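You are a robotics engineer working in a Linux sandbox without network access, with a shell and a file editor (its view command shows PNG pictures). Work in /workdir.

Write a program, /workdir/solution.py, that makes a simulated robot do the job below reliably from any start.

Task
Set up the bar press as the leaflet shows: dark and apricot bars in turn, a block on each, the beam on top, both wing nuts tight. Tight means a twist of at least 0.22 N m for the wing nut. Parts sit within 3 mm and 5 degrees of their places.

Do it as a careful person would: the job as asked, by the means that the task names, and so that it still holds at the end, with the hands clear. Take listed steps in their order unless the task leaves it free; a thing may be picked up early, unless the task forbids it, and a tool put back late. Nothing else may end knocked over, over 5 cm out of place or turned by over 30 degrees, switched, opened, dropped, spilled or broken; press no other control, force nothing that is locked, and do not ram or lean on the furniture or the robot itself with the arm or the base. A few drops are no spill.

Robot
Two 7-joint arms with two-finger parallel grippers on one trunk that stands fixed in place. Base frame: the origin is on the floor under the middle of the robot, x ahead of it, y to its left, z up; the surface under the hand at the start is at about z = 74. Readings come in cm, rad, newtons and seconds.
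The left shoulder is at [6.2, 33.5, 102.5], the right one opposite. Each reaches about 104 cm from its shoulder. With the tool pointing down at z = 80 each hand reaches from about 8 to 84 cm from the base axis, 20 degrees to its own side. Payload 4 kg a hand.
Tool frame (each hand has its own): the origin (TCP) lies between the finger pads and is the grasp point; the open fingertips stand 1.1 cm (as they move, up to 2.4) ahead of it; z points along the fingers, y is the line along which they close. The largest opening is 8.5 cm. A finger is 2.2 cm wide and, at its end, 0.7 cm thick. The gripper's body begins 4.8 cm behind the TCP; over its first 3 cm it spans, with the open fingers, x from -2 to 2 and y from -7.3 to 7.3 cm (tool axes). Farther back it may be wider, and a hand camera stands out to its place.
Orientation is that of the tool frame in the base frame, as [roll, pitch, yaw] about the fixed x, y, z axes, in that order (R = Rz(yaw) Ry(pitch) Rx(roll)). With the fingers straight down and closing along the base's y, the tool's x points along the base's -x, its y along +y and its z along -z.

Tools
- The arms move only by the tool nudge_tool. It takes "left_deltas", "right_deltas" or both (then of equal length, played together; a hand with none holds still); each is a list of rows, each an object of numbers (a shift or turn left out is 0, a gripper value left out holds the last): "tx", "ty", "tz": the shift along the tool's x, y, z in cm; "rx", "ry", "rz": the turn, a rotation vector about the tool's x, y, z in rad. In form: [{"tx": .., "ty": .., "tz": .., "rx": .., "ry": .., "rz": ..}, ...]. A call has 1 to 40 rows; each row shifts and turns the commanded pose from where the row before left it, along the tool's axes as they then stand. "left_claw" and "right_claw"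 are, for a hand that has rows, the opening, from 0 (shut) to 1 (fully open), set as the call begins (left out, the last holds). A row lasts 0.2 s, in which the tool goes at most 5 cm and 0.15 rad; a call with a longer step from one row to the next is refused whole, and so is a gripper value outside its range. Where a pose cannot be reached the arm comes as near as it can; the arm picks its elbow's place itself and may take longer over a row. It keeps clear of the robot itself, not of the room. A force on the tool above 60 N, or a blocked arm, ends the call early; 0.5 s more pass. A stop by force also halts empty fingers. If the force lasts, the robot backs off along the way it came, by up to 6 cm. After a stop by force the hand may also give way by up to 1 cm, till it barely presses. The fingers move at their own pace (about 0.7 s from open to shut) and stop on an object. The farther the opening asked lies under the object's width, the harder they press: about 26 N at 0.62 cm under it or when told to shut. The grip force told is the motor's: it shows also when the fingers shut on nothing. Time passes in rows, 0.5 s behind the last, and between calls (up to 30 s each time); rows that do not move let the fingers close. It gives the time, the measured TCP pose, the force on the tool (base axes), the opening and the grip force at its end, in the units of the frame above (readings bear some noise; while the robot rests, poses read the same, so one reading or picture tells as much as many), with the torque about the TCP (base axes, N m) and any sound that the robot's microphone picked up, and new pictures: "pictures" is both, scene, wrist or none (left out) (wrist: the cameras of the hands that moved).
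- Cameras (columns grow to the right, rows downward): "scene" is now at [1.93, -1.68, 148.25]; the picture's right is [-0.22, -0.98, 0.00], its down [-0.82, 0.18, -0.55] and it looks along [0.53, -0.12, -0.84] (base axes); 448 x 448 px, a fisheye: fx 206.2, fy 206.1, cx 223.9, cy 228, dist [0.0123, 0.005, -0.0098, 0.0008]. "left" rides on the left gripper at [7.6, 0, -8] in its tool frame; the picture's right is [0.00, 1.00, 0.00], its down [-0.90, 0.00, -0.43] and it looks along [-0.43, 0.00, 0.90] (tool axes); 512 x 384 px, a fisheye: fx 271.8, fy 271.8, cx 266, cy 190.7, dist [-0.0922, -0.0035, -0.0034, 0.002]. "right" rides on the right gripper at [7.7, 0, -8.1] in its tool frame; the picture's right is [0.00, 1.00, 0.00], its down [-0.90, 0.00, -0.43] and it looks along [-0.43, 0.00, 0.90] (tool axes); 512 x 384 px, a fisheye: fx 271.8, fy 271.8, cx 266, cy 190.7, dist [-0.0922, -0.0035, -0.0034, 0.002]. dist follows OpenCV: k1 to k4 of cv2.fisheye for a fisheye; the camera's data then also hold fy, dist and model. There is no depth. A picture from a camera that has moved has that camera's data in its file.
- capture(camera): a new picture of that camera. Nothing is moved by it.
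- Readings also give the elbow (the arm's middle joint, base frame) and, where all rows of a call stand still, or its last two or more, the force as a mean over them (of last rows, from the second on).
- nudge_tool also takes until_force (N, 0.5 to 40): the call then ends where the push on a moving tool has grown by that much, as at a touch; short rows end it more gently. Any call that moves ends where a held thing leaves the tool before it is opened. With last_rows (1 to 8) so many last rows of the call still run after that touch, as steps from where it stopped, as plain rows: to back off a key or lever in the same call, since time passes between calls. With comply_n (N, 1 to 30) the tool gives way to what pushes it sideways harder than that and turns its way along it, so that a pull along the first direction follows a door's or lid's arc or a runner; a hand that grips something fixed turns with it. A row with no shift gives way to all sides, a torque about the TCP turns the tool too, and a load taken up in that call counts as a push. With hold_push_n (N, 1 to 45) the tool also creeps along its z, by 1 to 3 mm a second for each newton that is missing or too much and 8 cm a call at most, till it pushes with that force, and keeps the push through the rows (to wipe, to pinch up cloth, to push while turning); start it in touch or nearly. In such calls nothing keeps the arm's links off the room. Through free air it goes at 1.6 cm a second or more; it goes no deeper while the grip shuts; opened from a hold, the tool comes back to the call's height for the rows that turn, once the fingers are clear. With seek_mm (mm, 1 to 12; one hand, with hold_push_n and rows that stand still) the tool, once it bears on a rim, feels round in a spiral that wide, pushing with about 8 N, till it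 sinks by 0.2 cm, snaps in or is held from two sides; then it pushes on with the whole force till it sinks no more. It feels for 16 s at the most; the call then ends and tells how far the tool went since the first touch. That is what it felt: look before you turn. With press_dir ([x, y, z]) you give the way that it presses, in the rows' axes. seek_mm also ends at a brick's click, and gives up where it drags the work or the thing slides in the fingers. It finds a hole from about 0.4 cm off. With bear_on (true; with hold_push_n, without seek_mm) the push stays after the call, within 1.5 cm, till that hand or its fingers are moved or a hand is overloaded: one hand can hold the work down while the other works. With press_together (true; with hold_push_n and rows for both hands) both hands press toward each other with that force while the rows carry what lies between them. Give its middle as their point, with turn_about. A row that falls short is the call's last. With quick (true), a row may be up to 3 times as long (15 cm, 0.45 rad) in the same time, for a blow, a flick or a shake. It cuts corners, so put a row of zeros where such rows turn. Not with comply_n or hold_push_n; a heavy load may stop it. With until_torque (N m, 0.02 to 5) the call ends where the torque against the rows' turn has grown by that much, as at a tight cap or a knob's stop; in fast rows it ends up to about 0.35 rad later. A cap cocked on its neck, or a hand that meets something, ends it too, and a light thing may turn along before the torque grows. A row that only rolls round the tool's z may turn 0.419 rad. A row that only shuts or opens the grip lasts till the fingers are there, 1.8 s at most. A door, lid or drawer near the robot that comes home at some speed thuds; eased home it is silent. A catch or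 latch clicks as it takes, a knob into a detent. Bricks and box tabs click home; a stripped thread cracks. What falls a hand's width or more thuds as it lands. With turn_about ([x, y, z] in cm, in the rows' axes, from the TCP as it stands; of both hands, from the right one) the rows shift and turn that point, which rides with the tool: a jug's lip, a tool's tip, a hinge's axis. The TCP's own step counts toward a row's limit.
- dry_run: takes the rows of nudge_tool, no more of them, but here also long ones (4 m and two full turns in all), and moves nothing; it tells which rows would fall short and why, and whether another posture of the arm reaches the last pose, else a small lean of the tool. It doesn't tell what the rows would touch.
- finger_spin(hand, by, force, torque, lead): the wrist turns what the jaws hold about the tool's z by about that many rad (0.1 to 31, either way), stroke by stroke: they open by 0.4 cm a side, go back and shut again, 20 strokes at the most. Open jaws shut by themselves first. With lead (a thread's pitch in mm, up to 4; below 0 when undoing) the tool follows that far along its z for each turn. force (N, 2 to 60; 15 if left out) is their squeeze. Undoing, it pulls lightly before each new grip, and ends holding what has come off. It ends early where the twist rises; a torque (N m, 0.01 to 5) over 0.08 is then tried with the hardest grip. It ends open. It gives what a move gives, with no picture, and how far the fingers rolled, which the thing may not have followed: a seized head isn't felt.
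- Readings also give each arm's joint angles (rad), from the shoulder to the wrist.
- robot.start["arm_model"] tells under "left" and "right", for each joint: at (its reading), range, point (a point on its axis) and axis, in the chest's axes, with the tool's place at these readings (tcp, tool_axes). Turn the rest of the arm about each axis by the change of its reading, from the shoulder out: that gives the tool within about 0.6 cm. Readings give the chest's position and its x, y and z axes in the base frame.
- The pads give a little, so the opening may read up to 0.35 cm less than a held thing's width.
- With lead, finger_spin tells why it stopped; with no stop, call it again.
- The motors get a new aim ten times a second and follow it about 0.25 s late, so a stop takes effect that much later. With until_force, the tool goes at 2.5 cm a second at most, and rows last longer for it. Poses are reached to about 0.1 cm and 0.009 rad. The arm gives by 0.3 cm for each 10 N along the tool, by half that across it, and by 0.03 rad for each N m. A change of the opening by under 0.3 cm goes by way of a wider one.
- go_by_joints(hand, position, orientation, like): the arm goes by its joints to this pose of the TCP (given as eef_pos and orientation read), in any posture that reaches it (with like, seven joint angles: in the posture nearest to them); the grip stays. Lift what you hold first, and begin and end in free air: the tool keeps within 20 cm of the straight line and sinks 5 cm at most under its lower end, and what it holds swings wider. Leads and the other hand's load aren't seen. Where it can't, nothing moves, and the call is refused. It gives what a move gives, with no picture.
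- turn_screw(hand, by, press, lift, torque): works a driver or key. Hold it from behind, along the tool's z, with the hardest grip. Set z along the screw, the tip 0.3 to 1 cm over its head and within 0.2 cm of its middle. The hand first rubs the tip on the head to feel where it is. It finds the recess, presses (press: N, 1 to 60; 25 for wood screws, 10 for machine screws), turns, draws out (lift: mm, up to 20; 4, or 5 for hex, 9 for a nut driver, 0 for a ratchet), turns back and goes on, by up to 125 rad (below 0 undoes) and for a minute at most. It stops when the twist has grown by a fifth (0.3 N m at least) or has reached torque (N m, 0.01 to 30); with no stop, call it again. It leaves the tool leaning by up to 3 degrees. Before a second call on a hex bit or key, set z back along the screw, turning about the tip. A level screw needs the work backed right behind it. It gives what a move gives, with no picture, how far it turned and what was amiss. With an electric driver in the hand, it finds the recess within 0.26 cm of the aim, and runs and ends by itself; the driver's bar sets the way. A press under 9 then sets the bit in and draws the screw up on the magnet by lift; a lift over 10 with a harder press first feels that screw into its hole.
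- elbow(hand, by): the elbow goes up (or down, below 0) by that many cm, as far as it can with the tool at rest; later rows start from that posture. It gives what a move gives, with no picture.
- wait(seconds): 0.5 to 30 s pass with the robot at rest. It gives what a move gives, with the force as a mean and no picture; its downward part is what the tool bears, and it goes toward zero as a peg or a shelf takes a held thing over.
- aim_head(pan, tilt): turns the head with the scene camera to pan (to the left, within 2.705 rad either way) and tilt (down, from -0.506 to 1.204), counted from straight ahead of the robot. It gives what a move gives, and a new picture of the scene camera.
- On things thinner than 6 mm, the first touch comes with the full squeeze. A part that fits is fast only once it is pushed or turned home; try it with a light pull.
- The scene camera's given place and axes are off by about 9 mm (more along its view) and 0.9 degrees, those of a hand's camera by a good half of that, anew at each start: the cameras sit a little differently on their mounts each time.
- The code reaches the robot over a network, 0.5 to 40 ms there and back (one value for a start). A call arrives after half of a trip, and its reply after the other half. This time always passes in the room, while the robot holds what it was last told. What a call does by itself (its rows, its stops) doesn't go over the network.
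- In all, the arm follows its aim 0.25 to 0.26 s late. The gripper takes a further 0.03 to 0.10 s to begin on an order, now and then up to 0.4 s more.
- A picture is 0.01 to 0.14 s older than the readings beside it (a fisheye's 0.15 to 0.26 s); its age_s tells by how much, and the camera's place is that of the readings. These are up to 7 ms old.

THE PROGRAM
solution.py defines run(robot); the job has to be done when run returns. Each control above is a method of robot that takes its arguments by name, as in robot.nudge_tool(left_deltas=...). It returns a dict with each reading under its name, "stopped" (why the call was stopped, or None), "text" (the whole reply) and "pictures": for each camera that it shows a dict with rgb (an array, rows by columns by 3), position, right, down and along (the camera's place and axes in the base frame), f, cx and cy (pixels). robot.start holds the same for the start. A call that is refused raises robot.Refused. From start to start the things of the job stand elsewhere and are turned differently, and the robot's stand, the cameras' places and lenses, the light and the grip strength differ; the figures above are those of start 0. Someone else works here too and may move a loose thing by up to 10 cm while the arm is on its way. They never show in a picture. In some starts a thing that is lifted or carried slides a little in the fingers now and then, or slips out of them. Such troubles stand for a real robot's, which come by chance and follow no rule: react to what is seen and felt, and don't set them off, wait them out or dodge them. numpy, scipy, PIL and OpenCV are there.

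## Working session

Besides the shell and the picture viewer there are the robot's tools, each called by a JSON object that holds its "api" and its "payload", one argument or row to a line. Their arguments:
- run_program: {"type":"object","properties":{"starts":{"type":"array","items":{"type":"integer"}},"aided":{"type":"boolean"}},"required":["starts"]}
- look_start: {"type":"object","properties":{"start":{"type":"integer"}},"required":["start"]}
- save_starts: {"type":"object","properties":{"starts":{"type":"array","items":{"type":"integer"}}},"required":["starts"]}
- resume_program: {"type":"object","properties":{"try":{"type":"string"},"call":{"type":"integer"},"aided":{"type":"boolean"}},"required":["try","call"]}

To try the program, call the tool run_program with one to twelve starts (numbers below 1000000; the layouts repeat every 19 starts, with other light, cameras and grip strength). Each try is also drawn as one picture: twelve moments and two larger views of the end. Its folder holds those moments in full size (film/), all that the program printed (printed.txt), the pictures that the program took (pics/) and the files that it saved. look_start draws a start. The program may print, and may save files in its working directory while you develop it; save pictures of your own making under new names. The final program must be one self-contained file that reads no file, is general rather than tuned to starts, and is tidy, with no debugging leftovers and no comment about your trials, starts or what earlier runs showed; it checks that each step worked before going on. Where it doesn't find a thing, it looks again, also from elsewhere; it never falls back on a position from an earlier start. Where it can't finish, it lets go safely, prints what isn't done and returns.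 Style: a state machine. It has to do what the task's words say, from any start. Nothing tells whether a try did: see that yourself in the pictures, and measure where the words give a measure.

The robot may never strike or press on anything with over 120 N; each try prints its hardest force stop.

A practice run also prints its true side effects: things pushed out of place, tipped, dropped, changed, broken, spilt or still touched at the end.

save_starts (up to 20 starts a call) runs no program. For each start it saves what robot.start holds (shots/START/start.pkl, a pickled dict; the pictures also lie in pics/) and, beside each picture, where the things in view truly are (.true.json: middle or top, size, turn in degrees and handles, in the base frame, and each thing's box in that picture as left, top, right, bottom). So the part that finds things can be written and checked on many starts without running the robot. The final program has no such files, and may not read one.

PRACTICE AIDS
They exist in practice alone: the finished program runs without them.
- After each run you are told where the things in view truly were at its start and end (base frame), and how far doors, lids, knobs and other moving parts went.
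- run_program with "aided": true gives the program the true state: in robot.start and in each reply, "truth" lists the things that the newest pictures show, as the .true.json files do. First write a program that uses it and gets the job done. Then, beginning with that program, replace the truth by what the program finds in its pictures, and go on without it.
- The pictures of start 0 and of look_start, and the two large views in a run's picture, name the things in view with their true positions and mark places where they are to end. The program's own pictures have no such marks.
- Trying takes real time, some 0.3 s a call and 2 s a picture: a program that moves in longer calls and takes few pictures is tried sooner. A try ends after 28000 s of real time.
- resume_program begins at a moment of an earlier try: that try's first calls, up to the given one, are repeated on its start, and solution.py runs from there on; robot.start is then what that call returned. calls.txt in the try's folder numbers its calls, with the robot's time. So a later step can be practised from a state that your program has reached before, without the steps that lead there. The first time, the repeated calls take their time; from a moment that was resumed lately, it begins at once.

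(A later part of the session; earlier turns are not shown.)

{"api": "run_program", "payload": {
  "starts": [20,23,25,26,30,33,35,36,37,48,50],
  "aided": true
}}

```text
start 20: the program ran to its end; ended at 1335 s after 764 calls; force stops 0; side effects: none; picture: runs/034_start20/film.png
truly, at the start (base frame, cm): press base middle [68.2, -7.4, 80.7], turned 114.0 degrees; side wall middle [67.5, 17.0, 78.1], turned -90.0 degrees; side wall middle [72.3, 17.0, 78.1], turned -90.0 degrees; cross plate middle [47.1, 14.5, 77.6], turned -90.0 degrees; cross plate middle [50.5, 14.5, 77.6], turned -90.0 degrees; cross plate middle [53.9, 14.5, 77.6], turned -90.0 degrees; cross plate middle [57.3, 14.5, 77.6], turned -90.0 degrees; cross plate middle [60.7, 14.5, 77.6], turned -90.0 degrees; dark bar middle [42.4, -29.4, 76.4], turned -167.0 degrees; press block middle [43.1, -2.6, 77.2], turned 26.0 degrees; apricot bar middle [79.3, -42.8, 75.0], turned 16.0 degrees; press block middle [46.2, -47.2, 77.2], turned -174.0 degrees; dark bar middle [54.1, -25.3, 76.4], turned 78.0 degrees; press block middle [60.5, -53.5, 75.8], turned 72.0 degrees; apricot bar middle [68.2, -32.4, 76.8], turned 58.0 degrees; press block middle [41.0, -41.8, 77.2], turned 173.0 degrees
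truly, at the end (base frame, cm): press base middle [68.1, -7.3, 80.7], turned 113.0 degrees; side wall middle [72.2, -5.5, 79.0], turned -67.0 degrees; side wall middle [63.9, -9.1, 79.0], turned 113.0 degrees; cross plate middle [66.6, -4.0, 79.6], turned 23.0 degrees; cross plate middle [68.1, -7.3, 79.6], turned 23.0 degrees; cross plate middle [69.5, -10.6, 79.6], turned 23.0 degrees; cross plate middle [65.2, -0.7, 79.6], turned -157.0 degrees; cross plate middle [70.9, -13.9, 79.6], turned -157.0 degrees; press block middle [66.0, -2.4, 81.6], turned 113.0 degrees; apricot bar middle [70.2, -12.2, 78.8], turned 113.0 degrees; press block middle [68.8, -8.9, 81.6], turned -67.0 degrees; dark bar middle [65.9, -2.5, 78.8], turned 113.0 degrees; press block middle [67.3, -5.6, 81.6], turned 113.0 degrees; apricot bar middle [67.5, -5.7, 78.8], turned 113.0 degrees; press block middle [70.2, -12.2, 81.6], turned -67.0 degrees; press beam middle [68.0, -7.3, 84.2], turned 113.0 degrees
Setback in pick: the block is not where it was.
The press is set up and both wing nuts are tight.

start 23: the program ran to its end; ended at 1401 s after 758 calls; force stops 0; side effects: none; picture: runs/034_start23/film.png
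truly, at the start (base frame, cm): press base middle [60.0, 3.2, 80.7], turned 2.0 degrees; side wall middle [61.4, 21.0, 78.1], turned -90.0 degrees; side wall middle [66.2, 21.0, 78.1], turned -90.0 degrees; cross plate middle [41.0, 18.5, 77.6], turned -90.0 degrees; cross plate middle [44.4, 18.5, 77.6], turned -90.0 degrees; cross plate middle [47.8, 18.5, 77.6], turned -90.0 degrees; cross plate middle [51.2, 18.5, 77.6], turned -90.0 degrees; cross plate middle [54.6, 18.5, 77.6], turned -90.0 degrees; dark bar middle [63.3, -34.8, 76.8], turned 88.0 degrees; press block middle [50.5, -27.6, 77.2], turned -170.0 degrees; apricot bar middle [64.7, -48.4, 75.0], turned -100.0 degrees; press block middle [42.0, -41.2, 77.2], turned 160.0 degrees; dark bar middle [69.9, -16.3, 76.4], turned 116.0 degrees; press block middle [50.8, -34.5, 77.2], turned -90.0 degrees; apricot bar middle [62.5, -26.6, 76.8], turned -49.0 degrees; press block middle [52.7, -49.0, 75.8], turned 104.0 degrees
truly, at the end (base frame, cm): press base middle [60.1, 3.2, 80.7], turned 1.0 degrees; side wall middle [60.2, -1.3, 79.0], turned -179.0 degrees; side wall middle [60.0, 7.7, 79.0], turned 1.0 degrees; cross plate middle [52.9, 3.1, 79.6], turned -89.0 degrees; cross plate middle [60.1, 3.2, 79.6], turned -89.0 degrees; cross plate middle [63.6, 3.3, 79.6], turned -89.0 degrees; cross plate middle [56.5, 3.1, 79.6], turned -89.0 degrees; cross plate middle [67.3, 3.4, 79.6], turned 91.0 degrees; press block middle [61.8, 3.3, 81.6], turned -179.0 degrees; press block middle [54.7, 3.1, 81.6], turned -179.0 degrees; press block middle [65.4, 3.4, 81.6], turned 1.0 degrees; press block middle [58.3, 3.3, 81.6], turned -179.0 degrees; press beam middle [60.0, 3.2, 84.2], turned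 1.0 degrees; wing nut middle [70.9, 3.4, 86.2], turned 90.0 degrees; plate holder middle [47.7, 18.5, 76.1], turned -90.0 degrees; oblong platter middle [63.3, -31.5, 75.9], turned -90.0 degrees
The press is set up and both wing nuts are tight.

start 25: the program ran to its end; ended at 1484 s after 818 calls; force stops 0; side effects: none; picture: runs/034_start25/film.png
truly, at the start (base frame, cm): press base middle [46.1, 2.6, 80.7], turned -91.0 degrees; side wall middle [51.1, 27.5, 78.1], turned -91.0 degrees; side wall middle [55.9, 27.5, 78.1], turned -91.0 degrees; cross plate middle [30.6, 25.3, 77.6], turned -91.0 degrees; cross plate middle [34.0, 25.3, 77.6], turned -91.0 degrees; cross plate middle [37.4, 25.2, 77.6], turned -91.0 degrees; cross plate middle [40.8, 25.2, 77.6], turned -91.0 degrees; cross plate middle [44.2, 25.1, 77.6], turned -91.0 degrees; dark bar middle [30.3, -31.3, 76.4], turned 105.0 degrees; press block middle [49.0, -45.0, 75.8], turned 54.0 degrees; apricot bar middle [58.2, -6.0, 76.4], turned 79.0 degrees; press block middle [31.5, -42.6, 75.8], turned -89.0 degrees; dark bar middle [54.2, -26.0, 76.8], turned 143.0 degrees; press block middle [41.2, -25.7, 77.2], turned 43.0 degrees; apricot bar middle [64.1, -31.9, 75.0], turned 64.0 degrees; press block middle [38.1, -16.4, 77.2], turned 127.0 degrees
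truly, at the end (base frame, cm): press base middle [46.2, 2.7, 80.7], turned -91.0 degrees; side wall middle [41.7, 2.8, 79.0], turned 89.0 degrees; side wall middle [50.7, 2.7, 79.0], turned -91.0 degrees; cross plate middle [46.2, -4.4, 79.6], turned 179.0 degrees; cross plate middle [46.3, 9.9, 79.6], turned -1.0 degrees; cross plate middle [46.2, -0.9, 79.6], turned 180.0 degrees; cross plate middle [46.3, 6.3, 79.6], turned -1.0 degrees; cross plate middle [46.2, 2.7, 79.6], turned -1.0 degrees; press block middle [46.3, 8.1, 81.6], turned 89.0 degrees; press block middle [46.2, -2.6, 81.6], turned -90.0 degrees; press block middle [46.1, 0.9, 81.6], turned 89.0 degrees; press block middle [46.2, 4.5, 81.6], turned -91.0 degrees; press beam middle [46.2, 2.7, 84.2], turned -91.0 degrees; wing nut middle [46.1, -8.1, 86.2], turned -111.0 degrees; wing nut middle [46.3, 13.5, 86.2], turned 105.0 degrees; plate holder middle [37.7, 25.2, 76.1], turned -91.0 degrees
Setback in align: the block met the press too early.
Setback in align: the left arm was stopped in row 13 (left hand): the held thing left the tool; the commanded pose is now the measured one.
The press is set up and both wing nuts are tight.

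start 26: the program ran to its end; ended at 1577 s after 845 calls; force stops 0; side effects: none; picture: runs/034_start26/film.png
truly, at the start (base frame, cm): press base middle [59.4, 5.8, 80.7], turned 178.0 degrees; side wall middle [60.4, 37.0, 78.1], turned -89.0 degrees; side wall middle [65.2, 37.1, 78.1], turned -89.0 degrees; cross plate middle [40.1, 34.1, 77.6], turned -89.0 degrees; cross plate middle [43.5, 34.1, 77.6], turned -89.0 degrees; cross plate middle [46.9, 34.2, 77.6], turned -89.0 degrees; cross plate middle [50.3, 34.3, 77.6], turned -89.0 degrees; cross plate middle [53.7, 34.4, 77.6], turned -89.0 degrees; dark bar middle [37.1, -16.1, 76.4], turned -2.0 degrees; press block middle [49.6, 18.2, 77.2], turned -46.0 degrees; apricot bar middle [74.7, -17.8, 75.0], turned -172.0 degrees; press block middle [47.8, -25.2, 77.2], turned 128.0 degrees; dark bar middle [68.9, -32.6, 75.0], turned 95.0 degrees; press block middle [48.7, -11.7, 77.2], turned 141.0 degrees; apricot bar middle [45.1, -33.4, 75.0], turned -92.0 degrees; press block middle [38.3, -25.4, 77.2], turned -144.0 degrees
truly, at the end (base frame, cm): press base middle [59.4, 5.9, 80.7], turned 177.0 degrees; side wall middle [59.6, 10.4, 79.0], turned -3.0 degrees; side wall middle [59.1, 1.4, 79.0], turned 177.0 degrees; cross plate middle [66.6, 5.5, 79.6], turned 86.0 degrees; cross plate middle [52.2, 6.3, 79.6], turned 87.0 degrees; cross plate middle [62.9, 5.8, 79.6], turned 87.0 degrees; cross plate middle [59.4, 6.0, 79.6], turned 86.0 degrees; cross plate middle [55.8, 6.1, 79.6], turned 87.0 degrees; press block middle [54.1, 6.1, 81.6], turned 177.0 degrees; press block middle [57.6, 6.0, 81.6], turned -4.0 degrees; press block middle [61.2, 5.7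, 81.6], turned -3.0 degrees; press block middle [64.7, 5.5, 81.6], turned -4.0 degrees; press beam middle [59.5, 5.9, 84.2], turned 177.0 degrees; wing nut middle [48.6, 6.5, 86.2], turned 109.0 degrees; wing nut middle [70.2, 5.3, 86.2], turned -86.0 degrees; plate holder middle [46.7, 34.2, 76.1], turned -89.0 degrees
Setback in insert: the wall does not go down into its groove.
Setback in insert: the apricot bar seems to have shifted in the fingers.
Setback in pick: the beam has slipped out of the fingers.
The press is set up and both wing nuts are tight.

start 30: the program ran to its end; ended at 1348 s after 751 calls; force stops 0; side effects: none; picture: runs/034_start30/film.png
truly, at the start (base frame, cm): press base middle [63.1, 0.2, 80.7], turned 89.0 degrees; side wall middle [66.5, 26.6, 78.1], turned -89.0 degrees; side wall middle [71.3, 26.6, 78.1], turned -89.0 degrees; cross plate middle [46.1, 23.9, 77.6], turned -89.0 degrees; cross plate middle [49.5, 23.9, 77.6], turned -89.0 degrees; cross plate middle [52.9, 23.9, 77.6], turned -89.0 degrees; cross plate middle [56.3, 24.0, 77.6], turned -89.0 degrees; cross plate middle [59.7, 24.0, 77.6], turned -89.0 degrees; dark bar middle [45.7, -21.9, 76.4], turned -68.0 degrees; press block middle [63.5, -43.6, 76.6], turned 39.0 degrees; apricot bar middle [55.9, -45.2, 75.0], turned 2.0 degrees; press block middle [42.2, -11.7, 77.2], turned -32.0 degrees; dark bar middle [75.0, -6.8, 76.4], turned -156.0 degrees; press block middle [49.2, -44.2, 75.8], turned -96.0 degrees; apricot bar middle [80.3, -23.8, 75.0], turned 68.0 degrees; press block middle [42.4, -30.8, 77.2], turned 92.0 degrees
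truly, at the end (base frame, cm): press base middle [63.1, 0.4, 80.7], turned 89.0 degrees; side wall middle [58.5, 0.5, 79.0], turned 89.0 degrees; side wall middle [67.6, 0.3, 79.0], turned -91.0 degrees; cross plate middle [62.9, -6.7, 79.6], turned 179.0 degrees; cross plate middle [63.0, 0.4, 79.6], turned -1.0 degrees; cross plate middle [63.0, -3.2, 79.6], turned -1.0 degrees; cross plate middle [63.3, 7.6, 79.6], turned -1.0 degrees; cross plate middle [63.2, 4.0, 79.6], turned -1.0 degrees; press block middle [63.0, -4.9, 81.6], turned 89.0 degrees; press block middle [63.2, 5.7, 81.6], turned 89.0 degrees; press block middle [63.1, 2.2, 81.6], turned -92.0 degrees; press block middle [63.0, -1.3, 81.6], turned 89.0 degrees; press beam middle [63.1, 0.3, 84.2], turned 89.0 degrees; wing nut middle [63.3, 11.2, 86.2], turned 84.0 degrees; plate holder middle [52.8, 24.0, 76.1], turned -89.0 degrees; wall holder middle [68.9, 26.6, 76.2], turned -90.0 degrees
The press is set up and both wing nuts are tight.

start 33: the program ran to its end; ended at 1399 s after 778 calls; force stops 0; side effects: none; picture: runs/034_start33/film.png
truly, at the start (base frame, cm): press base middle [51.8, -9.0, 80.7], turned -90.0 degrees; side wall middle [56.4, 16.0, 78.1], turned -90.0 degrees; side wall middle [61.2, 16.0, 78.1], turned -90.0 degrees; cross plate middle [36.0, 13.5, 77.6], turned -90.0 degrees; cross plate middle [39.4, 13.5, 77.6], turned -90.0 degrees; cross plate middle [42.8, 13.5, 77.6], turned -90.0 degrees; cross plate middle [46.2, 13.5, 77.6], turned -90.0 degrees; cross plate middle [49.6, 13.5, 77.6], turned -90.0 degrees; dark bar middle [47.1, -37.9, 76.4], turned 12.0 degrees; press block middle [31.7, -27.7, 77.2], turned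 -44.0 degrees; apricot bar middle [58.3, -39.3, 76.8], turned -90.0 degrees; press block middle [69.7, -37.7, 75.8], turned -129.0 degrees; dark bar middle [63.0, -4.9, 76.4], turned -9.0 degrees; press block middle [37.6, -42.6, 77.2], turned -166.0 degrees; apricot bar middle [54.2, -53.2, 75.0], turned 95.0 degrees; press block middle [42.5, -57.0, 75.4], turned -94.0 degrees
truly, at the end (base frame, cm): press base middle [51.8, -8.9, 80.7], turned -90.0 degrees; side wall middle [56.3, -8.9, 79.0], turned -90.0 degrees; side wall middle [47.3, -8.9, 79.0], turned 90.0 degrees; cross plate middle [51.7, -16.0, 79.6], turned -180.0 degrees; cross plate middle [51.7, -1.7, 79.6], turned 180.0 degrees; cross plate middle [51.8, -12.4, 79.6], turned -180.0 degrees; cross plate middle [51.8, -8.9, 79.6], turned 0.0 degrees; cross plate middle [51.8, -5.3, 79.6], turned 0.0 degrees; press block middle [51.7, -10.7, 81.6], turned 90.0 degrees; press block middle [51.7, -3.6, 81.6], turned -90.0 degrees; press block middle [51.8, -7.1, 81.6], turned -90.0 degrees; press block middle [51.7, -14.2, 81.6], turned 90.0 degrees; press beam middle [51.7, -8.9, 84.2], turned 90.0 degrees; wing nut middle [51.8, -19.7, 86.2], turned -69.0 degrees; wing nut middle [51.8, 1.9, 86.2], turned -22.0 degrees; oblong platter middle [58.3, -36.5, 75.9], turned -90.0 degrees
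The press is set up and both wing nuts are tight.

start 35: the program ran to its end; ended at 1342 s after 747 calls; force stops 0; side effects: none; picture: runs/034_start35/film.png
truly, at the start (base frame, cm): press base middle [46.8, 6.0, 80.7], turned -90.0 degrees; side wall middle [51.4, 31.0, 78.1], turned -90.0 degrees; side wall middle [56.2, 31.0, 78.1], turned -90.0 degrees; cross plate middle [31.0, 28.5, 77.6], turned -90.0 degrees; cross plate middle [34.4, 28.5, 77.6], turned -90.0 degrees; cross plate middle [37.8, 28.5, 77.6], turned -90.0 degrees; cross plate middle [41.2, 28.5, 77.6], turned -90.0 degrees; cross plate middle [44.6, 28.5, 77.6], turned -90.0 degrees; dark bar middle [59.9, 12.2, 76.4], turned 131.0 degrees; press block middle [40.8, -12.5, 77.2], turned -90.0 degrees; apricot bar middle [58.3, 2.3, 76.4], turned 178.0 degrees; press block middle [40.8, -18.5, 77.2], turned -90.0 degrees; dark bar middle [64.3, -24.3, 75.0], turned 33.0 degrees; press block middle [40.8, -24.5, 77.2], turned -90.0 degrees; apricot bar middle [34.0, -39.7, 75.0], turned 85.0 degrees; press block middle [26.5, -13.3, 77.2], turned -15.0 degrees
truly, at the end (base frame, cm): press base middle [46.7, 6.1, 80.7], turned -91.0 degrees; side wall middle [42.2, 6.2, 79.0], turned 89.0 degrees; side wall middle [51.2, 6.1, 79.0], turned -91.0 degrees; cross plate middle [46.6, -1.0, 79.6], turned 179.0 degrees; cross plate middle [46.8, 13.3, 79.6], turned -1.0 degrees; cross plate middle [46.6, 2.5, 79.6], turned 180.0 degrees; cross plate middle [46.7, 9.7, 79.6], turned -1.0 degrees; cross plate middle [46.7, 6.1, 79.6], turned -1.0 degrees; press block middle [46.8, 11.4, 81.6], turned 89.0 degrees; press block middle [46.7, 7.9, 81.6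], turned -90.0 degrees; press block middle [46.7, 4.3, 81.6], turned -91.0 degrees; press block middle [46.7, 0.8, 81.6], turned 89.0 degrees; press beam middle [46.7, 6.1, 84.2], turned -91.0 degrees; wing nut middle [46.5, -4.7, 86.2], turned -112.0 degrees; plate holder middle [37.5, 28.5, 76.1], turned -90.0 degrees; wall holder middle [53.7, 31.0, 76.2], turned -90.0 degrees
Setback in insert: the block met the press too early.
The press is set up and both wing nuts are tight.

start 36: the program ran to its end; ended at 1394 s after 778 calls; force stops 0; side effects: none; picture: runs/034_start36/film.png
truly, at the start (base frame, cm): press base middle [46.8, 2.1, 80.7], turned -89.0 degrees; side wall middle [51.2, 27.1, 78.1], turned -89.0 degrees; side wall middle [56.0, 27.1, 78.1], turned -89.0 degrees; cross plate middle [30.8, 24.4, 77.6], turned -89.0 degrees; cross plate middle [34.2, 24.5, 77.6], turned -89.0 degrees; cross plate middle [37.6, 24.5, 77.6], turned -89.0 degrees; cross plate middle [41.0, 24.5, 77.6], turned -89.0 degrees; cross plate middle [44.4, 24.5, 77.6], turned -89.0 degrees; dark bar middle [38.3, -42.2, 75.8], turned -63.0 degrees; press block middle [47.5, -44.3, 75.8], turned 19.0 degrees; apricot bar middle [29.7, -17.1, 76.4], turned -158.0 degrees; press block middle [59.8, -8.0, 77.2], turned -98.0 degrees; dark bar middle [64.2, -27.7, 75.0], turned 149.0 degrees; press block middle [42.0, -16.4, 77.2], turned 156.0 degrees; apricot bar middle [51.6, -26.6, 76.8], turned -16.0 degrees; press block middle [37.7, -31.3, 77.2], turned -95.0 degrees
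truly, at the end (base frame, cm): press base middle [46.6, 2.1, 80.7], turned -89.0 degrees; side wall middle [42.1, 2.1, 79.0], turned 90.0 degrees; side wall middle [51.1, 2.2, 79.0], turned -90.0 degrees; cross plate middle [46.6, -5.0, 79.6], turned -179.0 degrees; cross plate middle [46.5, 9.3, 79.6], turned 1.0 degrees; cross plate middle [46.6, -1.5, 79.6], turned -179.0 degrees; cross plate middle [46.6, 5.7, 79.6], turned 1.0 degrees; cross plate middle [46.7, 2.1, 79.6], turned -179.0 degrees; press block middle [46.5, 0.3, 81.6], turned 91.0 degrees; press block middle [46.5, 7.5, 81.6], turned -89.0 degrees; press block middle [46.6, 3.9, 81.6], turned -89.0 degrees; press block middle [46.7, -3.3, 81.6], turned -89.0 degrees; press beam middle [46.6, 2.1, 84.2], turned -89.0 degrees; wing nut middle [46.5, 12.9, 86.2], turned -80.0 degrees; wing nut middle [46.7, -8.7, 86.2], turned -121.0 degrees; plate holder middle [37.4, 24.4, 76.1], turned -89.0 degrees
Setback in insert: the dark bar seems to have shifted in the fingers.
Setback in pick: the beam has slipped out of the fingers.
The press is set up and both wing nuts are tight.

start 37: the program ran to its end; ended at 1257 s after 718 calls; force stops 0; side effects: none; picture: runs/034_start37/film.png
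truly, at the start (base frame, cm): press base middle [56.8, -4.0, 80.7], turned -90.0 degrees; side wall middle [61.4, 21.0, 78.1], turned -90.0 degrees; side wall middle [66.2, 21.0, 78.1], turned -90.0 degrees; cross plate middle [41.0, 18.5, 77.6], turned -90.0 degrees; cross plate middle [44.4, 18.5, 77.6], turned -90.0 degrees; cross plate middle [47.8, 18.5, 77.6], turned -90.0 degrees; cross plate middle [51.2, 18.5, 77.6], turned -90.0 degrees; cross plate middle [54.6, 18.5, 77.6], turned -90.0 degrees; dark bar middle [51.2, -48.0, 75.8], turned -123.0 degrees; press block middle [44.1, -31.7, 77.2], turned -26.0 degrees; apricot bar middle [40.5, -41.9, 76.4], turned -119.0 degrees; press block middle [37.3, -6.3, 77.2], turned 166.0 degrees; dark bar middle [66.1, -29.1, 76.8], turned -18.0 degrees; press block middle [68.7, -48.4, 75.8], turned 98.0 degrees; apricot bar middle [70.2, -15.2, 76.4], turned -158.0 degrees; press block middle [74.5, -31.8, 75.8], turned -74.0 degrees
truly, at the end (base frame, cm): press base middle [56.9, -4.0, 80.7], turned -91.0 degrees; side wall middle [61.4, -4.0, 79.0], turned -91.0 degrees; side wall middle [52.4, -3.9, 79.0], turned 89.0 degrees; cross plate middle [56.7, -11.1, 79.6], turned 179.0 degrees; cross plate middle [57.0, -0.4, 79.6], turned -1.0 degrees; cross plate middle [56.9, -3.9, 79.6], turned -1.0 degrees; cross plate middle [56.9, -7.5, 79.6], turned -1.0 degrees; press block middle [56.9, -9.3, 81.6], turned 89.0 degrees; press block middle [56.8, -2.1, 81.6], turned -91.0 degrees; press block middle [57.0, 1.4, 81.6], turned 90.0 degrees; press block middle [56.9, -5.7, 81.6], turned -91.0 degrees; press beam middle [56.9, -3.9, 84.2], turned -90.0 degrees; wing nut middle [57.0, 6.8, 86.2],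 turned -27.0 degrees; wing nut middle [56.8, -14.8, 86.2], turned -63.0 degrees; plate holder middle [47.7, 18.5, 76.1], turned -90.0 degrees; oblong platter middle [63.3, -31.5, 75.9], turned -90.0 degrees
The press is set up and both wing nuts are tight.

start 48: the program ran to its end; ended at 1507 s after 818 calls; force stops 0; side effects: none; picture: runs/034_start48/film.png
truly, at the start (base frame, cm): press base middle [46.8, 5.5, 80.7], turned -89.0 degrees; side wall middle [50.9, 30.6, 78.1], turned -89.0 degrees; side wall middle [55.7, 30.7, 78.1], turned -89.0 degrees; cross plate middle [30.6, 27.7, 77.6], turned -89.0 degrees; cross plate middle [34.0, 27.7, 77.6], turned -89.0 degrees; cross plate middle [37.3, 27.8, 77.6], turned -89.0 degrees; cross plate middle [40.7, 27.9, 77.6], turned -89.0 degrees; cross plate middle [44.1, 28.0, 77.6], turned -89.0 degrees; dark bar middle [64.1, -16.1, 75.5], turned -151.0 degrees; press block middle [37.7, -12.6, 77.2], turned 93.0 degrees; apricot bar middle [54.0, -24.6, 76.8], turned -89.0 degrees; press block middle [42.6, -21.8, 77.2], turned -125.0 degrees; dark bar middle [61.3, 10.8, 76.1], turned -83.0 degrees; press block middle [29.6, -26.9, 77.2], turned 84.0 degrees; apricot bar middle [51.8, -39.1, 75.8], turned 33.0 degrees; press block middle [41.7, -31.1, 77.2], turned -89.0 degrees
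truly, at the end (base frame, cm): press base middle [46.8, 5.5, 80.7], turned -89.0 degrees; side wall middle [51.3, 5.6, 79.0], turned -89.0 degrees; side wall middle [42.3, 5.5, 79.0], turned 91.0 degrees; cross plate middle [46.8, -1.7, 79.6], turned -179.0 degrees; cross plate middle [46.6, 12.7, 79.6], turned 1.0 degrees; cross plate middle [46.8, 2.0, 79.6], turned 0.0 degrees; cross plate middle [46.7, 9.1, 79.6], turned 1.0 degrees; cross plate middle [46.8, 5.5, 79.6], turned 1.0 degrees; press block middle [46.6, 10.9, 81.6], turned 91.0 degrees; press block middle [46.7, 7.3, 81.6], turned -89.0 degrees; press block middle [46.8, 0.2, 81.6], turned 91.0 degrees; press block middle [46.7, 3.8, 81.6], turned 91.0 degrees; press beam middle [46.7, 5.5, 84.2], turned -89.0 degrees; wing nut middle [46.9, -5.3, 86.2], turned -142.0 degrees; wing nut middle [46.6, 16.3, 86.2], turned -10.0 degrees; plate holder middle [37.3, 27.8, 76.1], turned -89.0 degrees
The press is set up and both wing nuts are tight.

start 50: the program ran to its end; ended at 1653 s after 898 calls; force stops 0; side effects: none; picture: runs/034_start50/film.png
truly, at the start (base frame, cm): press base middle [51.3, 6.4, 80.6], turned 6.0 degrees; side wall middle [51.4, 26.0, 78.1], turned -90.0 degrees; side wall middle [56.2, 26.0, 78.1], turned -90.0 degrees; cross plate middle [31.0, 23.5, 77.6], turned -90.0 degrees; cross plate middle [34.4, 23.5, 77.6], turned -90.0 degrees; cross plate middle [37.8, 23.5, 77.6], turned -90.0 degrees; cross plate middle [41.2, 23.5, 77.6], turned -90.0 degrees; cross plate middle [44.6, 23.5, 77.6], turned -90.0 degrees; dark bar middle [49.7, -42.9, 75.0], turned 89.0 degrees; press block middle [41.5, -44.9, 75.8], turned 91.0 degrees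; apricot bar middle [52.2, -21.4, 76.8], turned 141.0 degrees; press block middle [63.8, -29.1, 75.8], turned 172.0 degrees; dark bar middle [59.3, -10.6, 76.4], turned -92.0 degrees; press block middle [41.4, -17.5, 77.2], turned -116.0 degrees; apricot bar middle [50.4, -7.7, 76.4], turned 4.0 degrees; press block middle [29.0, -29.8, 77.2], turned -159.0 degrees
truly, at the end (base frame, cm): press base middle [51.3, 4.9, 80.6], turned -2.0 degrees; side wall middle [51.5, 9.4, 78.9], turned -2.0 degrees; side wall middle [51.1, 0.4, 78.9], turned 178.0 degrees; cross plate middle [44.1, 5.1, 79.6], turned -92.0 degrees; cross plate middle [58.5, 4.6, 79.4], turned -92.0 degrees; cross plate middle [47.7, 5.0, 79.5], turned -93.0 degrees; cross plate middle [54.9, 4.7, 79.5], turned -92.0 degrees; cross plate middle [51.3, 4.8, 79.5], turned -92.0 degrees; press block middle [49.5, 5.0, 81.5], turned 178.0 degrees; press block middle [56.8, 4.8, 81.4], turned 178.0 degrees; press block middle [53.1, 4.8, 81.5], turned 178.0 degrees; press block middle [45.9, 5.0, 81.5], turned 178.0 degrees; press beam middle [51.3, 4.9, 84.1], turned 178.0 degrees; wing nut middle [40.6, 5.3, 86.2], turned -132.0 degrees; wing nut middle [62.2, 4.5, 85.9], turned 102.0 degrees; plate holder middle [37.5, 23.5, 76.1], turned -89.0 degrees
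Setback in pick: the dark bar is not between the fingers.
Setback in start_nut: the base is not where it was.
The press is set up and both wing nuts are tight.
```

```bash
cd /workdir; cat /tmp/b.txt | grep -v '^  plan' | cut -c1-170 | head -40; for s in 26 36 50 25 20 35; do echo == $s; grep -n -B6 -A12 SETBACK runs/034_start$s/log.txt | cut -c1-200 | sed 's/^[0-9]*[-:]//' | head -70; done | head -230
```

```text
== 26
[220s #111]   slid [0.63 0.31 5.01] [-6. -2.  3.] [-0.6   0.08 -0.8 ] True 0.99
[221s #112]   level [0.69 0.38 2.02] [3. 3. 3.] [-0.14  1.09 -0.5 ] True 0.99
[222s #113]   seated [0.29 0.47 2.02] [3. 3. 3.] [-0.28 -0.51  0.9 ] True 0.99
[224s #115]   slid [0.8  0.28 3.71] [ 3. -1.  3.] [-0.22  0.39 -0.9 ] True 0.99
[225s #116]   level [0.89 0.33 2.01] [-2.  1. -2.] [-0.66  1.47  2.  ] False 0.99
[226s #117]   seated [0.89 0.23 2.11] [-4.  1. -2.] [-0.46  1.48  0.2 ] True 0.99
[227s #118] SETBACK insert the wall does not go down into its groove
[227s #118] > recover
[230s #120] > examine
[250s #130] parked [ 0.    0.24  0.56  2.02 -0.17  0.91  0.14]
[250s #130] examined 3 0.968 [-0.01  0.    0.15] [-0. -0.  0.]
[250s #130]   slots [-0.5, -1.6]
[250s #130]   plan fit left 1.0 0.001 at [41.88 -2.17 93.96] tilt 46.157 grip [-0.02  0.07  5.19] [ 0.  0. -1.]
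[265s #135]   load 0.545 [0.05 0.   0.01] [ 0.    0.12 -0.64]
[265s #135]   base 0.944 [ 0.06 -0.   -0.  ] -1.075
[265s #135]   wall [ 0.31  0.46 -0.  ] 1.585
[268s #138]   settled (0, 0) [-3.07 -0.07 16.75] [-1. 51.  2.] [-0.6  -0.03 -1.  ] False 0.99
[270s #139]   entered [-3.8   0.29  9.66] [-1. 51.  4.] [ 0.28  0.51 -0.5 ] False 0.99
[272s #140]   slid [ 1.01  0.19 10.66] [-1. 53.  3.] [-0.91  0.16  0.2 ] True 0.99
-
[622s #350] inspect apricot bar right [0.75 0.77] moved by [-0.01  0.05  0.  ]
[622s #350]   plan fit right 3.0 0.13 at [ 74.67 -17.74  75.  ] tilt 0.0 grip [-0.    0.    3.29] [ 0.  0. -1.]
[629s #354]   hover 0.821 [0.06 0.03 0.  ] True
[633s #356]   at grip [ 0.1  -0.02  0.04] [-0.1  0.3 -1. ] 
[634s #357]   closed [ 0.09 -0.03 -0.01] [-0.8  0.4  0.9] 2.99 24.0
[647s #363]   load 0.295 [-0.01 -0.71 -0.  ] [ 0.    0.02 -1.32]
[647s #363] SETBACK insert the apricot bar seems to have shifted in the fingers
[647s #363] > recover
[650s #365] > examine
[671s #375] parked [-0.13  0.23  0.4   2.03 -0.12  0.9   0.09]
[671s #375] examined 3 0.84 [0.   0.   0.56] [ 0.    0.01 -0.  ]
[671s #375]   plan fit right 3.0 0.011 at [42.15  2.12 93.99] tilt 46.1 grip [-0.09 -0.    3.86] [ 0.01  0.   -1.  ]
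[680s #380]   load 0.633 [-0.14 -0.15 -0.07] [ 0.   -0.31  0.39]
[680s #380]   base 0.646 [ 0.1  -0.46  0.  ] -2.149
[680s #380]   wall [ 0.29 -0.7  -0.  ] 2.558
[680s #380]   wall [0.12 0.15 0.  ] 8.805
[686s #385]   settled (0, 0) [ 0.04  0.14 37.66] [ 6.  0. -0.] [ 0.42 -0.48 -0.6 ] False 2.99
[688s #386]   entered [-0.37  0.22 29.26] [ 6.  0. -0.] [-0.38 -0.52 -1.5 ] False 2.99
[689s #387]   seated [ 1.24 -0.02 24.36] [ 6.  0. -0.] [-0.87 -0.73 -1.1 ] False 2.99
-
[1013s #580] parked [-0.13  0.24  0.4   2.01 -0.12  0.92  0.09]
[1022s #586] inspect beam right [0.94 0.97] moved by [0.01 0.01 0.  ]
[1022s #586]   plan fit right 2.8 0.247 at [35.98 19.66 76.2 ] tilt 0.0 grip [ 0.   -0.    2.66] [-0.  0. -1.]
[1031s #590]   hover 0.899 [-0.04 -0.02  0.  ] True
[1034s #592]   at grip [-0.08 -0.    0.08] [ 0.3 -0.2 -0.7] 
[1036s #593]   closed [-0.09 -0.04  0.1 ] [ 0.1 -0.6 -0.5] 2.8 23.8
[1038s #594] SETBACK pick the beam has slipped out of the fingers
[1038s #594] > recover
[1038s #595] lost at [35.97 19.7  79.85]
[1041s #597] > search
[1046s #598] parked [-0.16  0.24  0.36  2.01 -0.11  0.91  0.08]
[1068s #616]   locate beam 1 [(2, 1.77, 0.86, 3.02, 0.0, [36.4, 19.7, 76.2]), (6, 1.77, 0.86, 3.02, 0.0, [36.4, 19.7, 76.2]), (1, 1.77, 0.86, 3.02, 0.0, [36.4, 19.7, 76.2])]
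[1068s #616]   plan fit right 2.8 0.235 at [36.39 19.66 76.17] tilt 0.144 grip [-0.    0.    2.66] [ 0.  0. -1.]
[1103s #617] parked [-0.13  0.24  0.39  2.01 -0.11  0.92  0.08]
[1113s #621]   hover 0.858 [-0.05 -0.03  0.  ] True
[1116s #623]   at grip [ 0.05  0.05 -0.03] [-0.2  0.  -0.4] 
[1117s #624]   closed [ 0.05  0.04 -0.04] [-0.2  0.3  3.2] 2.81 24.3
[1126s #629]   load 0.873 [-0.   -0.18 -0.02] [-0.    0.06  0.01]
[1126s #629]   base 0.875 [ 0.22 -0.23 -0.  ] -0.944
== 36
[478s #277] inspect dark bar right [0.74 0.77] moved by [0.01 0.05 0.  ]
[478s #277]   plan fit right 3.0 0.003 at [ 64.27 -27.63  75.  ] tilt 0.0 grip [-0.    0.    3.29] [ 0.  0. -1.]
[485s #281]   hover 0.732 [-0.01  0.02  0.  ] True
[489s #283]   at grip [-0.04  0.01  0.1 ] [-0.5 -0.4 -0.8] 
[490s #284]   closed [-0.04  0.02  0.11] [ 1.1 -0.8  0.5] 2.98 36.8
[502s #290]   load 0.275 [-0.    0.05  0.02] [0.   0.04 0.16]
[502s #290] SETBACK insert the dark bar seems to have shifted in the fingers
[502s #290] > recover
[504s #292] > examine
[523s #302] parked [-0.25  0.23  0.26  2.02 -0.08  0.9   0.05]
[523s #302] examined 3 0.745 [ 0.15 -0.    0.55] [-0. -0.  0.]
[523s #302]   plan fit right 3.0 0.002 at [42.05  1.91 94.18] tilt 45.814 grip [ 0.19 -0.    3.73] [-0.  0. -1.]
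[535s #304] elbow [ 0.38  0.89 -0.87  1.2   0.66  1.32  1.94]
[542s #309]   load 0.633 [-0.01  0.08  0.02] [ 0.   -0.01  0.78]
[542s #309]   base 0.763 [ 0.08 -0.69 -0.  ] -1.831
[542s #309]   wall [ 0.07 -0.14 -0.  ] 1.873
[542s #309]   wall [-0.33  0.11 -0.  ] 0.687
[544s #311]   settled (0, 0) [-0.13  0.05 37.4 ] [-2. -1.  2.] [-0.4  0.  -0.5] False 2.98
[545s #312]   entered [ 0.36 -0.43 30.8 ] [-2. -1.  0.] [-0.2 -0.2 -0.9] False 2.98
-
[917s #549] elbow [ 0.67  0.29 -0.65  1.72  0.2   1.2   0.17]
[923s #555] inspect beam right [0.94 0.97] moved by [0.01 0.02 0.  ]
[923s #555]   plan fit right 2.8 0.145 at [28.8   1.21 76.2 ] tilt 0.0 grip [ 0.   -0.    2.66] [-0.  0. -1.]
[932s #559]   hover 0.81 [ 0.03 -0.1   0.  ] True
[935s #561]   at grip [-0.05 -0.06 -0.01] [ 0.5 -0.1 -0.2] 
[936s #562]   closed [-0.04 -0.06 -0.05] [-0.1  0.7  3.2] 2.81 37.0
[938s #563] SETBACK pick the beam has slipped out of the fingers
[938s #563] > recover
[939s #564] lost at [28.85  1.25 79.27]
[941s #565] > search
[945s #566] parked [-0.02  0.24  0.53  2.02 -0.15  0.92  0.13]
[966s #582] elbow [ 0.73  0.39 -0.76  1.99  0.73  1.03  1.05]
[968s #585]   locate beam 1 [(0, 1.93, 0.92, 3.35, 0.0, [28.8, 1.3, 76.2]), (6, 1.78, 0.93, 2.84, 0.0, [28.8, 1.3, 76.2]), (2, 1.78, 0.93, 2.84, 0.0, [28.8, 1.3, 76.2])]
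[968s #585]   plan fit left 2.8 0.249 at [28.78  1.31 76.17] tilt 0.215 grip [-0.    0.    2.66] [ 0.  0. -1.]
[1006s #589]   hover 0.801 [-0.05  0.01  0.  ] True
[1010s #591]   at grip [0.01 0.06 0.02] [ 0.1 -0.5  0. ] 
[1011s #592]   closed [ 0.02  0.05 -0.01] [0.5 0.1 1.3] 2.79 36.4
[1018s #597]   load 0.667 [0.   0.64 0.  ] [-0.   -0.01  1.77]
[1018s #597]   base 0.927 [ 0.22 -0.3  -0.  ] -0.639
== 50
[482s #288] inspect dark bar left [0.53 0.64] moved by [-0.07  0.05  0.09]
[482s #288]   plan fit right 3.0 1.757 at [ 59.22 -10.59  76.49] tilt 28.998 grip [-1.85  0.    3.57] [ 0.12  0.   -0.99]
[487s #289] parked [-0.16  0.23  0.37  2.01 -0.1   0.92  0.08]
[496s #293]   hover 0.509 [-0.05 -0.01  0.  ] False
[499s #295]   at grip [0.02 0.   0.09] [ 0.2  0.2 -0.1] 
[500s #296]   closed [0.03 0.03 0.06] [ 0.1  0.1 -1. ] 0.01 20.9
[500s #296] SETBACK pick the dark bar is not between the fingers
[500s #296] > recover
[503s #298] > search
[528s #316]   locate dark bar 1 [(11, 1.44, 0.78, 2.21, 0.0, [59.3, -8.9, 76.6]), (0, 1.42, 0.75, 2.21, 0.0, [59.3, -8.9, 76.6]), (8, 1.41, 0.75, 2.21, 0.0, [59.3, -8.9, 76.6])]
[528s #316]   plan fit left 3.0 0.014 at [59.3  -8.88 76.57] tilt 0.155 grip [-0.    0.    3.29] [ 0.  0. -1.]
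[561s #317] parked [-0.11  0.25  0.43  2.01 -0.13  0.91  0.11]
[572s #321]   hover 0.777 [0.05 0.08 0.  ] True
[576s #323]   at grip [-0.03  0.08 -0.02] [-0.6 -0.4  0.3] 
[577s #324]   closed [-0.03  0.07 -0.05] [-0.4 -0.4  0.4] 2.99 25.7
[587s #330]   load 0.512 [0.02 0.36 0.01] [-0.    0.18  0.53]
[587s #330]   base 0.714 [-0.19  0.19 -0.  ] -2.586
[587s #330]   wall [-0.3   0.27 -0.  ] -8.481
[587s #330]   wall [ 0.38 -0.88 -0.  ] 0.937
-
[1425s #797]   at grip [-0.12  0.1  -0.03] [ 1.3  0.7 -0.6] 
[1426s #798]   closed [-0.13  0.1  -0.04] [ 0.  -0.1  0.2] 1.8 26.0
[1434s #800] elbow [ 0.69  0.88  0.63  1.03 -0.48  1.36 -0.15]
[1436s #802] > start_nut
[1440s #805]   load 0.625 [-0.    0.78 -0.  ] [-0.   -0.01 -1.16]
[1440s #805]   base 0.062 [-0.01 -0.06 -0.  ] 5.011
[1440s #805] SETBACK start_nut the base is not where it was
[1440s #805] > recover
[1442s #807] > resight
[1442s #807] elbow [ 0.88  1.07  1.3   1.02 -1.    1.62 -2.15]
[1449s #809] parked [-0.65  0.24 -0.24  2.    0.07  0.9  -0.13]
[1466s #818] sight base [np.float64(0.6656626506024096), np.float64(0.6666666666666666)] [array([ 0.06, -1.35,  0.  ]), array([-0.03, -1.34,  0.  ])]
[1466s #818] > examine
[1472s #819] parked [-0.01  0.25  0.54  2.03 -0.17  0.91  0.14]
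[1489s #829] parked [-0.02  0.24  0.54  2.02 -0.15  0.92  0.13]
[1489s #829] examined 3 0.801 [-0.04  0.   -0.01] [ 0.   -0.01 -0.  ]
[1489s #829]   plan fit left 1.75 0.012 at [41.85 -1.16 94.73] tilt 45.934 grip [-0.09  0.08  2.74] [ 0.01 -0.   -1.  ]
[1498s #831] > start_nut
[1501s #834]   load 0.595 [-0.02  0.21 -0.02] [-0.   -0.04  1.32]
== 25
[764s #452] parked [-0.39  0.24  0.07  2.   -0.02  0.9  -0.04]
[774s #458] inspect block left [0.81 0.84] moved by [-0.   -0.06  0.  ]
[774s #458]   plan fit left 1.6 0.13 at [ 38.07 -16.41  77.2 ] tilt 0.0 grip [-0.    0.    4.36] [ 0.  0. -1.]
[782s #462]   hover 0.795 [0.02 0.04 0.  ] True
[785s #464]   at grip [0.05 0.11 0.05] [ 0.8  0.6 -0.4] 
[787s #465]   closed [0.06 0.12 0.05] [-0.1 -0.6  0.4] 1.6 40.6
[797s #469] SETBACK align the block met the press too early
[797s #469] > recover
[800s #471] > examine
[806s #472] elbow [ 0.78  0.46  0.67  2.03 -1.31  1.13 -2.46]
[821s #482] parked [-0.26  0.24  0.24  2.02 -0.08  0.9   0.04]
[821s #482] examined 3 0.607 [-0.01  0.    1.21] [ 0. -0.  0.]
[821s #482]   plan fit left 1.6 0.004 at [42.01 -2.72 93.43] tilt 45.985 grip [-0.07 -0.    5.52] [-0.  0. -1.]
[833s #487]   load 0.67 [-0.01 -0.13  0.02] [ 0.   -0.04 -0.56]
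[833s #487]   base 0.856 [ 0.11 -0.47 -0.  ] 0.627
[833s #487]   wall [ 0.06 -0.4  -0.  ] 0.818
[833s #487]   wall [ 0.01  0.58 -0.  ] 1.724
[834s #488]   settled (0, 0) [-0.01 -0.04 17.53] [-1. -0. -1.] [ 0.2  0.2 -1.3] False 1.6
[836s #489]   entered [ 1.18  0.97 10.93] [-1. -0. -1.] [-0.21  1.   -0.3 ] False 1.6
-
[1179s #676] inspect nut left [0.79 0.82] moved by [ 0.05 -0.05  0.  ]
[1179s #676]   plan fit left 1.75 0.521 at [ 25.22 -15.14  76.48] tilt 0.0 grip [-0.    0.    2.71] [ 0.  0. -1.]
[1188s #680]   hover 0.729 [-0.02  0.01  0.  ] True
[1197s #687]   at grip [-0.06 -0.03  0.07] [-0.4 -0.2  0. ] 
[1198s #688]   closed [-0.06 -0.03  0.07] [ 0.4 -1.9  0.1] 1.8 41.3
[1200s #690] SOUND None
[1203s #690] SETBACK align the left arm was stopped in row 13 (left hand): the held thing left the tool; the commanded pose is now the measured one
[1203s #690] > recover
[1204s #691] lost at [45.64 12.73 89.35]
[1206s #692] > search
[1212s #693] elbow [ 0.83  0.53  0.99  1.87 -0.85  1.18 -1.  ]
[1233s #711]   locate nut 17 [(16, 1.09, 0.76, 1.11, 0.0, [37.6, 1.1, 76.4]), (23, -0.28, 0.44, 0.92, 0.0, [40.9, 23.9, 75.3]), (17, -0.34, 0.37, 0.97, 0.0, [44.5, 23.7, 75.3])]
[1233s #711]   plan set down left 0.36 0.633 at [37.55  1.1  76.37] tilt 1.201 grip [-1.71  0.    3.7 ] [ 0.12  0.   -0.99]
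[1270s #715]   hover 0.683 [0.05 0.07 0.  ] False
[1280s #723]   at grip [ 0.05 -0.09  0.02] [ 0.3 -0.3  0.3] 
[1282s #724]   closed [ 0.06 -0.1   0.02] [-0.2 -0.4  0.4] 0.41 36.4
[1284s #725] > set_down
[1294s #728]   set down [-0.01 -0.09  0.08] [29.53 -4.24 75.4 ] 1.0
[1303s #731] elbow [ 0.69  0.73 -0.64  1.42  0.45  1.14  1.75]
== 20
[714s #430]   entered [ 0.14 -0.25  8.53] [ 1. -2. -0.] [-0.65 -0.47  0.1 ] False 1.6
[716s #431]   seated [ 0.71 -1.13  0.13] [-3. -2. -0.] [0.73 0.88 3.4 ] False 1.6
[722s #435]   pressed -0.012
[733s #444] inspect block right [0.79 0.82] moved by [ 0.05 -0.06  0.  ]
[733s #444]   plan fit right 1.6 0.001 at [ 60.57 -53.55  75.8 ] tilt 0.0 grip [-0.    0.    4.36] [ 0.  0. -1.]
[740s #448]   hover 0.106 [-0.42  0.22  0.  ] True
[740s #448] SETBACK pick the block is not where it was
[740s #448] > recover
[744s #451] > search
[768s #469]   locate block 1 [(0, 1.72, 0.88, 2.79, 0.0, [53.8, -55.2, 75.7]), (11, 1.72, 0.88, 2.8, 0.0, [53.8, -55.2, 75.7]), (1, 1.72, 0.88, 2.79, 0.0, [53.8, -55.2, 75.7])]
[768s #469]   plan fit right 1.6 0.315 at [ 53.83 -55.17  75.69] tilt 0.355 grip [0.18 0.   4.35] [-0.12  0.   -0.99]
[793s #473]   hover 0.848 [0.02 0.03 0.  ] True
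[797s #475]   at grip [-0.04  0.02  0.06] [ 0.2 -0.7  0.5] 
[798s #476]   closed [-0.04  0.02  0.07] [ 0.3 -0.1 -0.2] 1.6 36.4
[808s #482]   load 0.653 [ 0.07 -0.    0.01] [-0.    0.18 -0.43]
[808s #482]   base 0.88 [ 0.03 -0.    0.  ] 0.578
[808s #482]   wall [ 0.43 -0.36  0.  ] -4.549
[808s #482]   wall [-0.42  0.48  0.  ] -1.08
[816s #490]   settled (0, 0) [-0.07  0.13 16.93] [-3. -4.  2.] [ 0.45  0.02 -0.3 ] False 1.6
== 35
[721s #416]   closed [ 0.13 -0.01 -0.14] [-0.4  0.4 -0.1] 1.61 26.9
[734s #422]   load 0.438 [0.01 0.42 0.01] [-0.   -0.01  1.74]
[734s #422]   base 0.929 [-0.22  0.26 -0.  ] -5.36
[734s #422]   wall [ 0.21 -0.02 -0.  ] -0.108
[734s #422]   wall [-0.29  0.24  0.  ] 1.088
[735s #423]   entered [ 0.07 -0.96 18.19] [ 2. -0. -4.] [ 0.6 -0.   0.2] True 1.61
[735s #423] SETBACK insert the block met the press too early
[735s #423] > recover
[738s #425] > examine
[744s #426] elbow [ 0.75  0.45  0.62  2.04 -1.31  1.09 -2.45]
[758s #436] parked [ 0.01  0.25  0.57  2.02 -0.17  0.92  0.15]
[758s #436] examined 3 0.705 [ 0.02 -0.    0.32] [0. 0. 0.]
[758s #436]   plan fit left 1.6 0.005 at [41.96 -2.17 93.7 ] tilt 45.584 grip [-0.11 -0.04  4.82] [ 0.  0. -1.]
[769s #441]   load 0.556 [-0.03  0.09  0.  ] [-0.   -0.1   0.66]
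[769s #441]   base 0.946 [-0.08  0.3  -0.  ] -0.068
[769s #441]   wall [ 0.24 -0.13  0.  ] 0.059
[769s #441]   wall [-0.27  0.43  0.  ] 0.499
[777s #448]   settled (0, 0) [-0.7  -0.65 18.19] [ 5. -1.  3.] [-0.1 -0.7 -0.1] False 1.61
[778s #449]   entered [-0.4  -1.25  9.48] [ 3. -1.  3.] [ 0.1 -1.3  0.1] False 1.61
```

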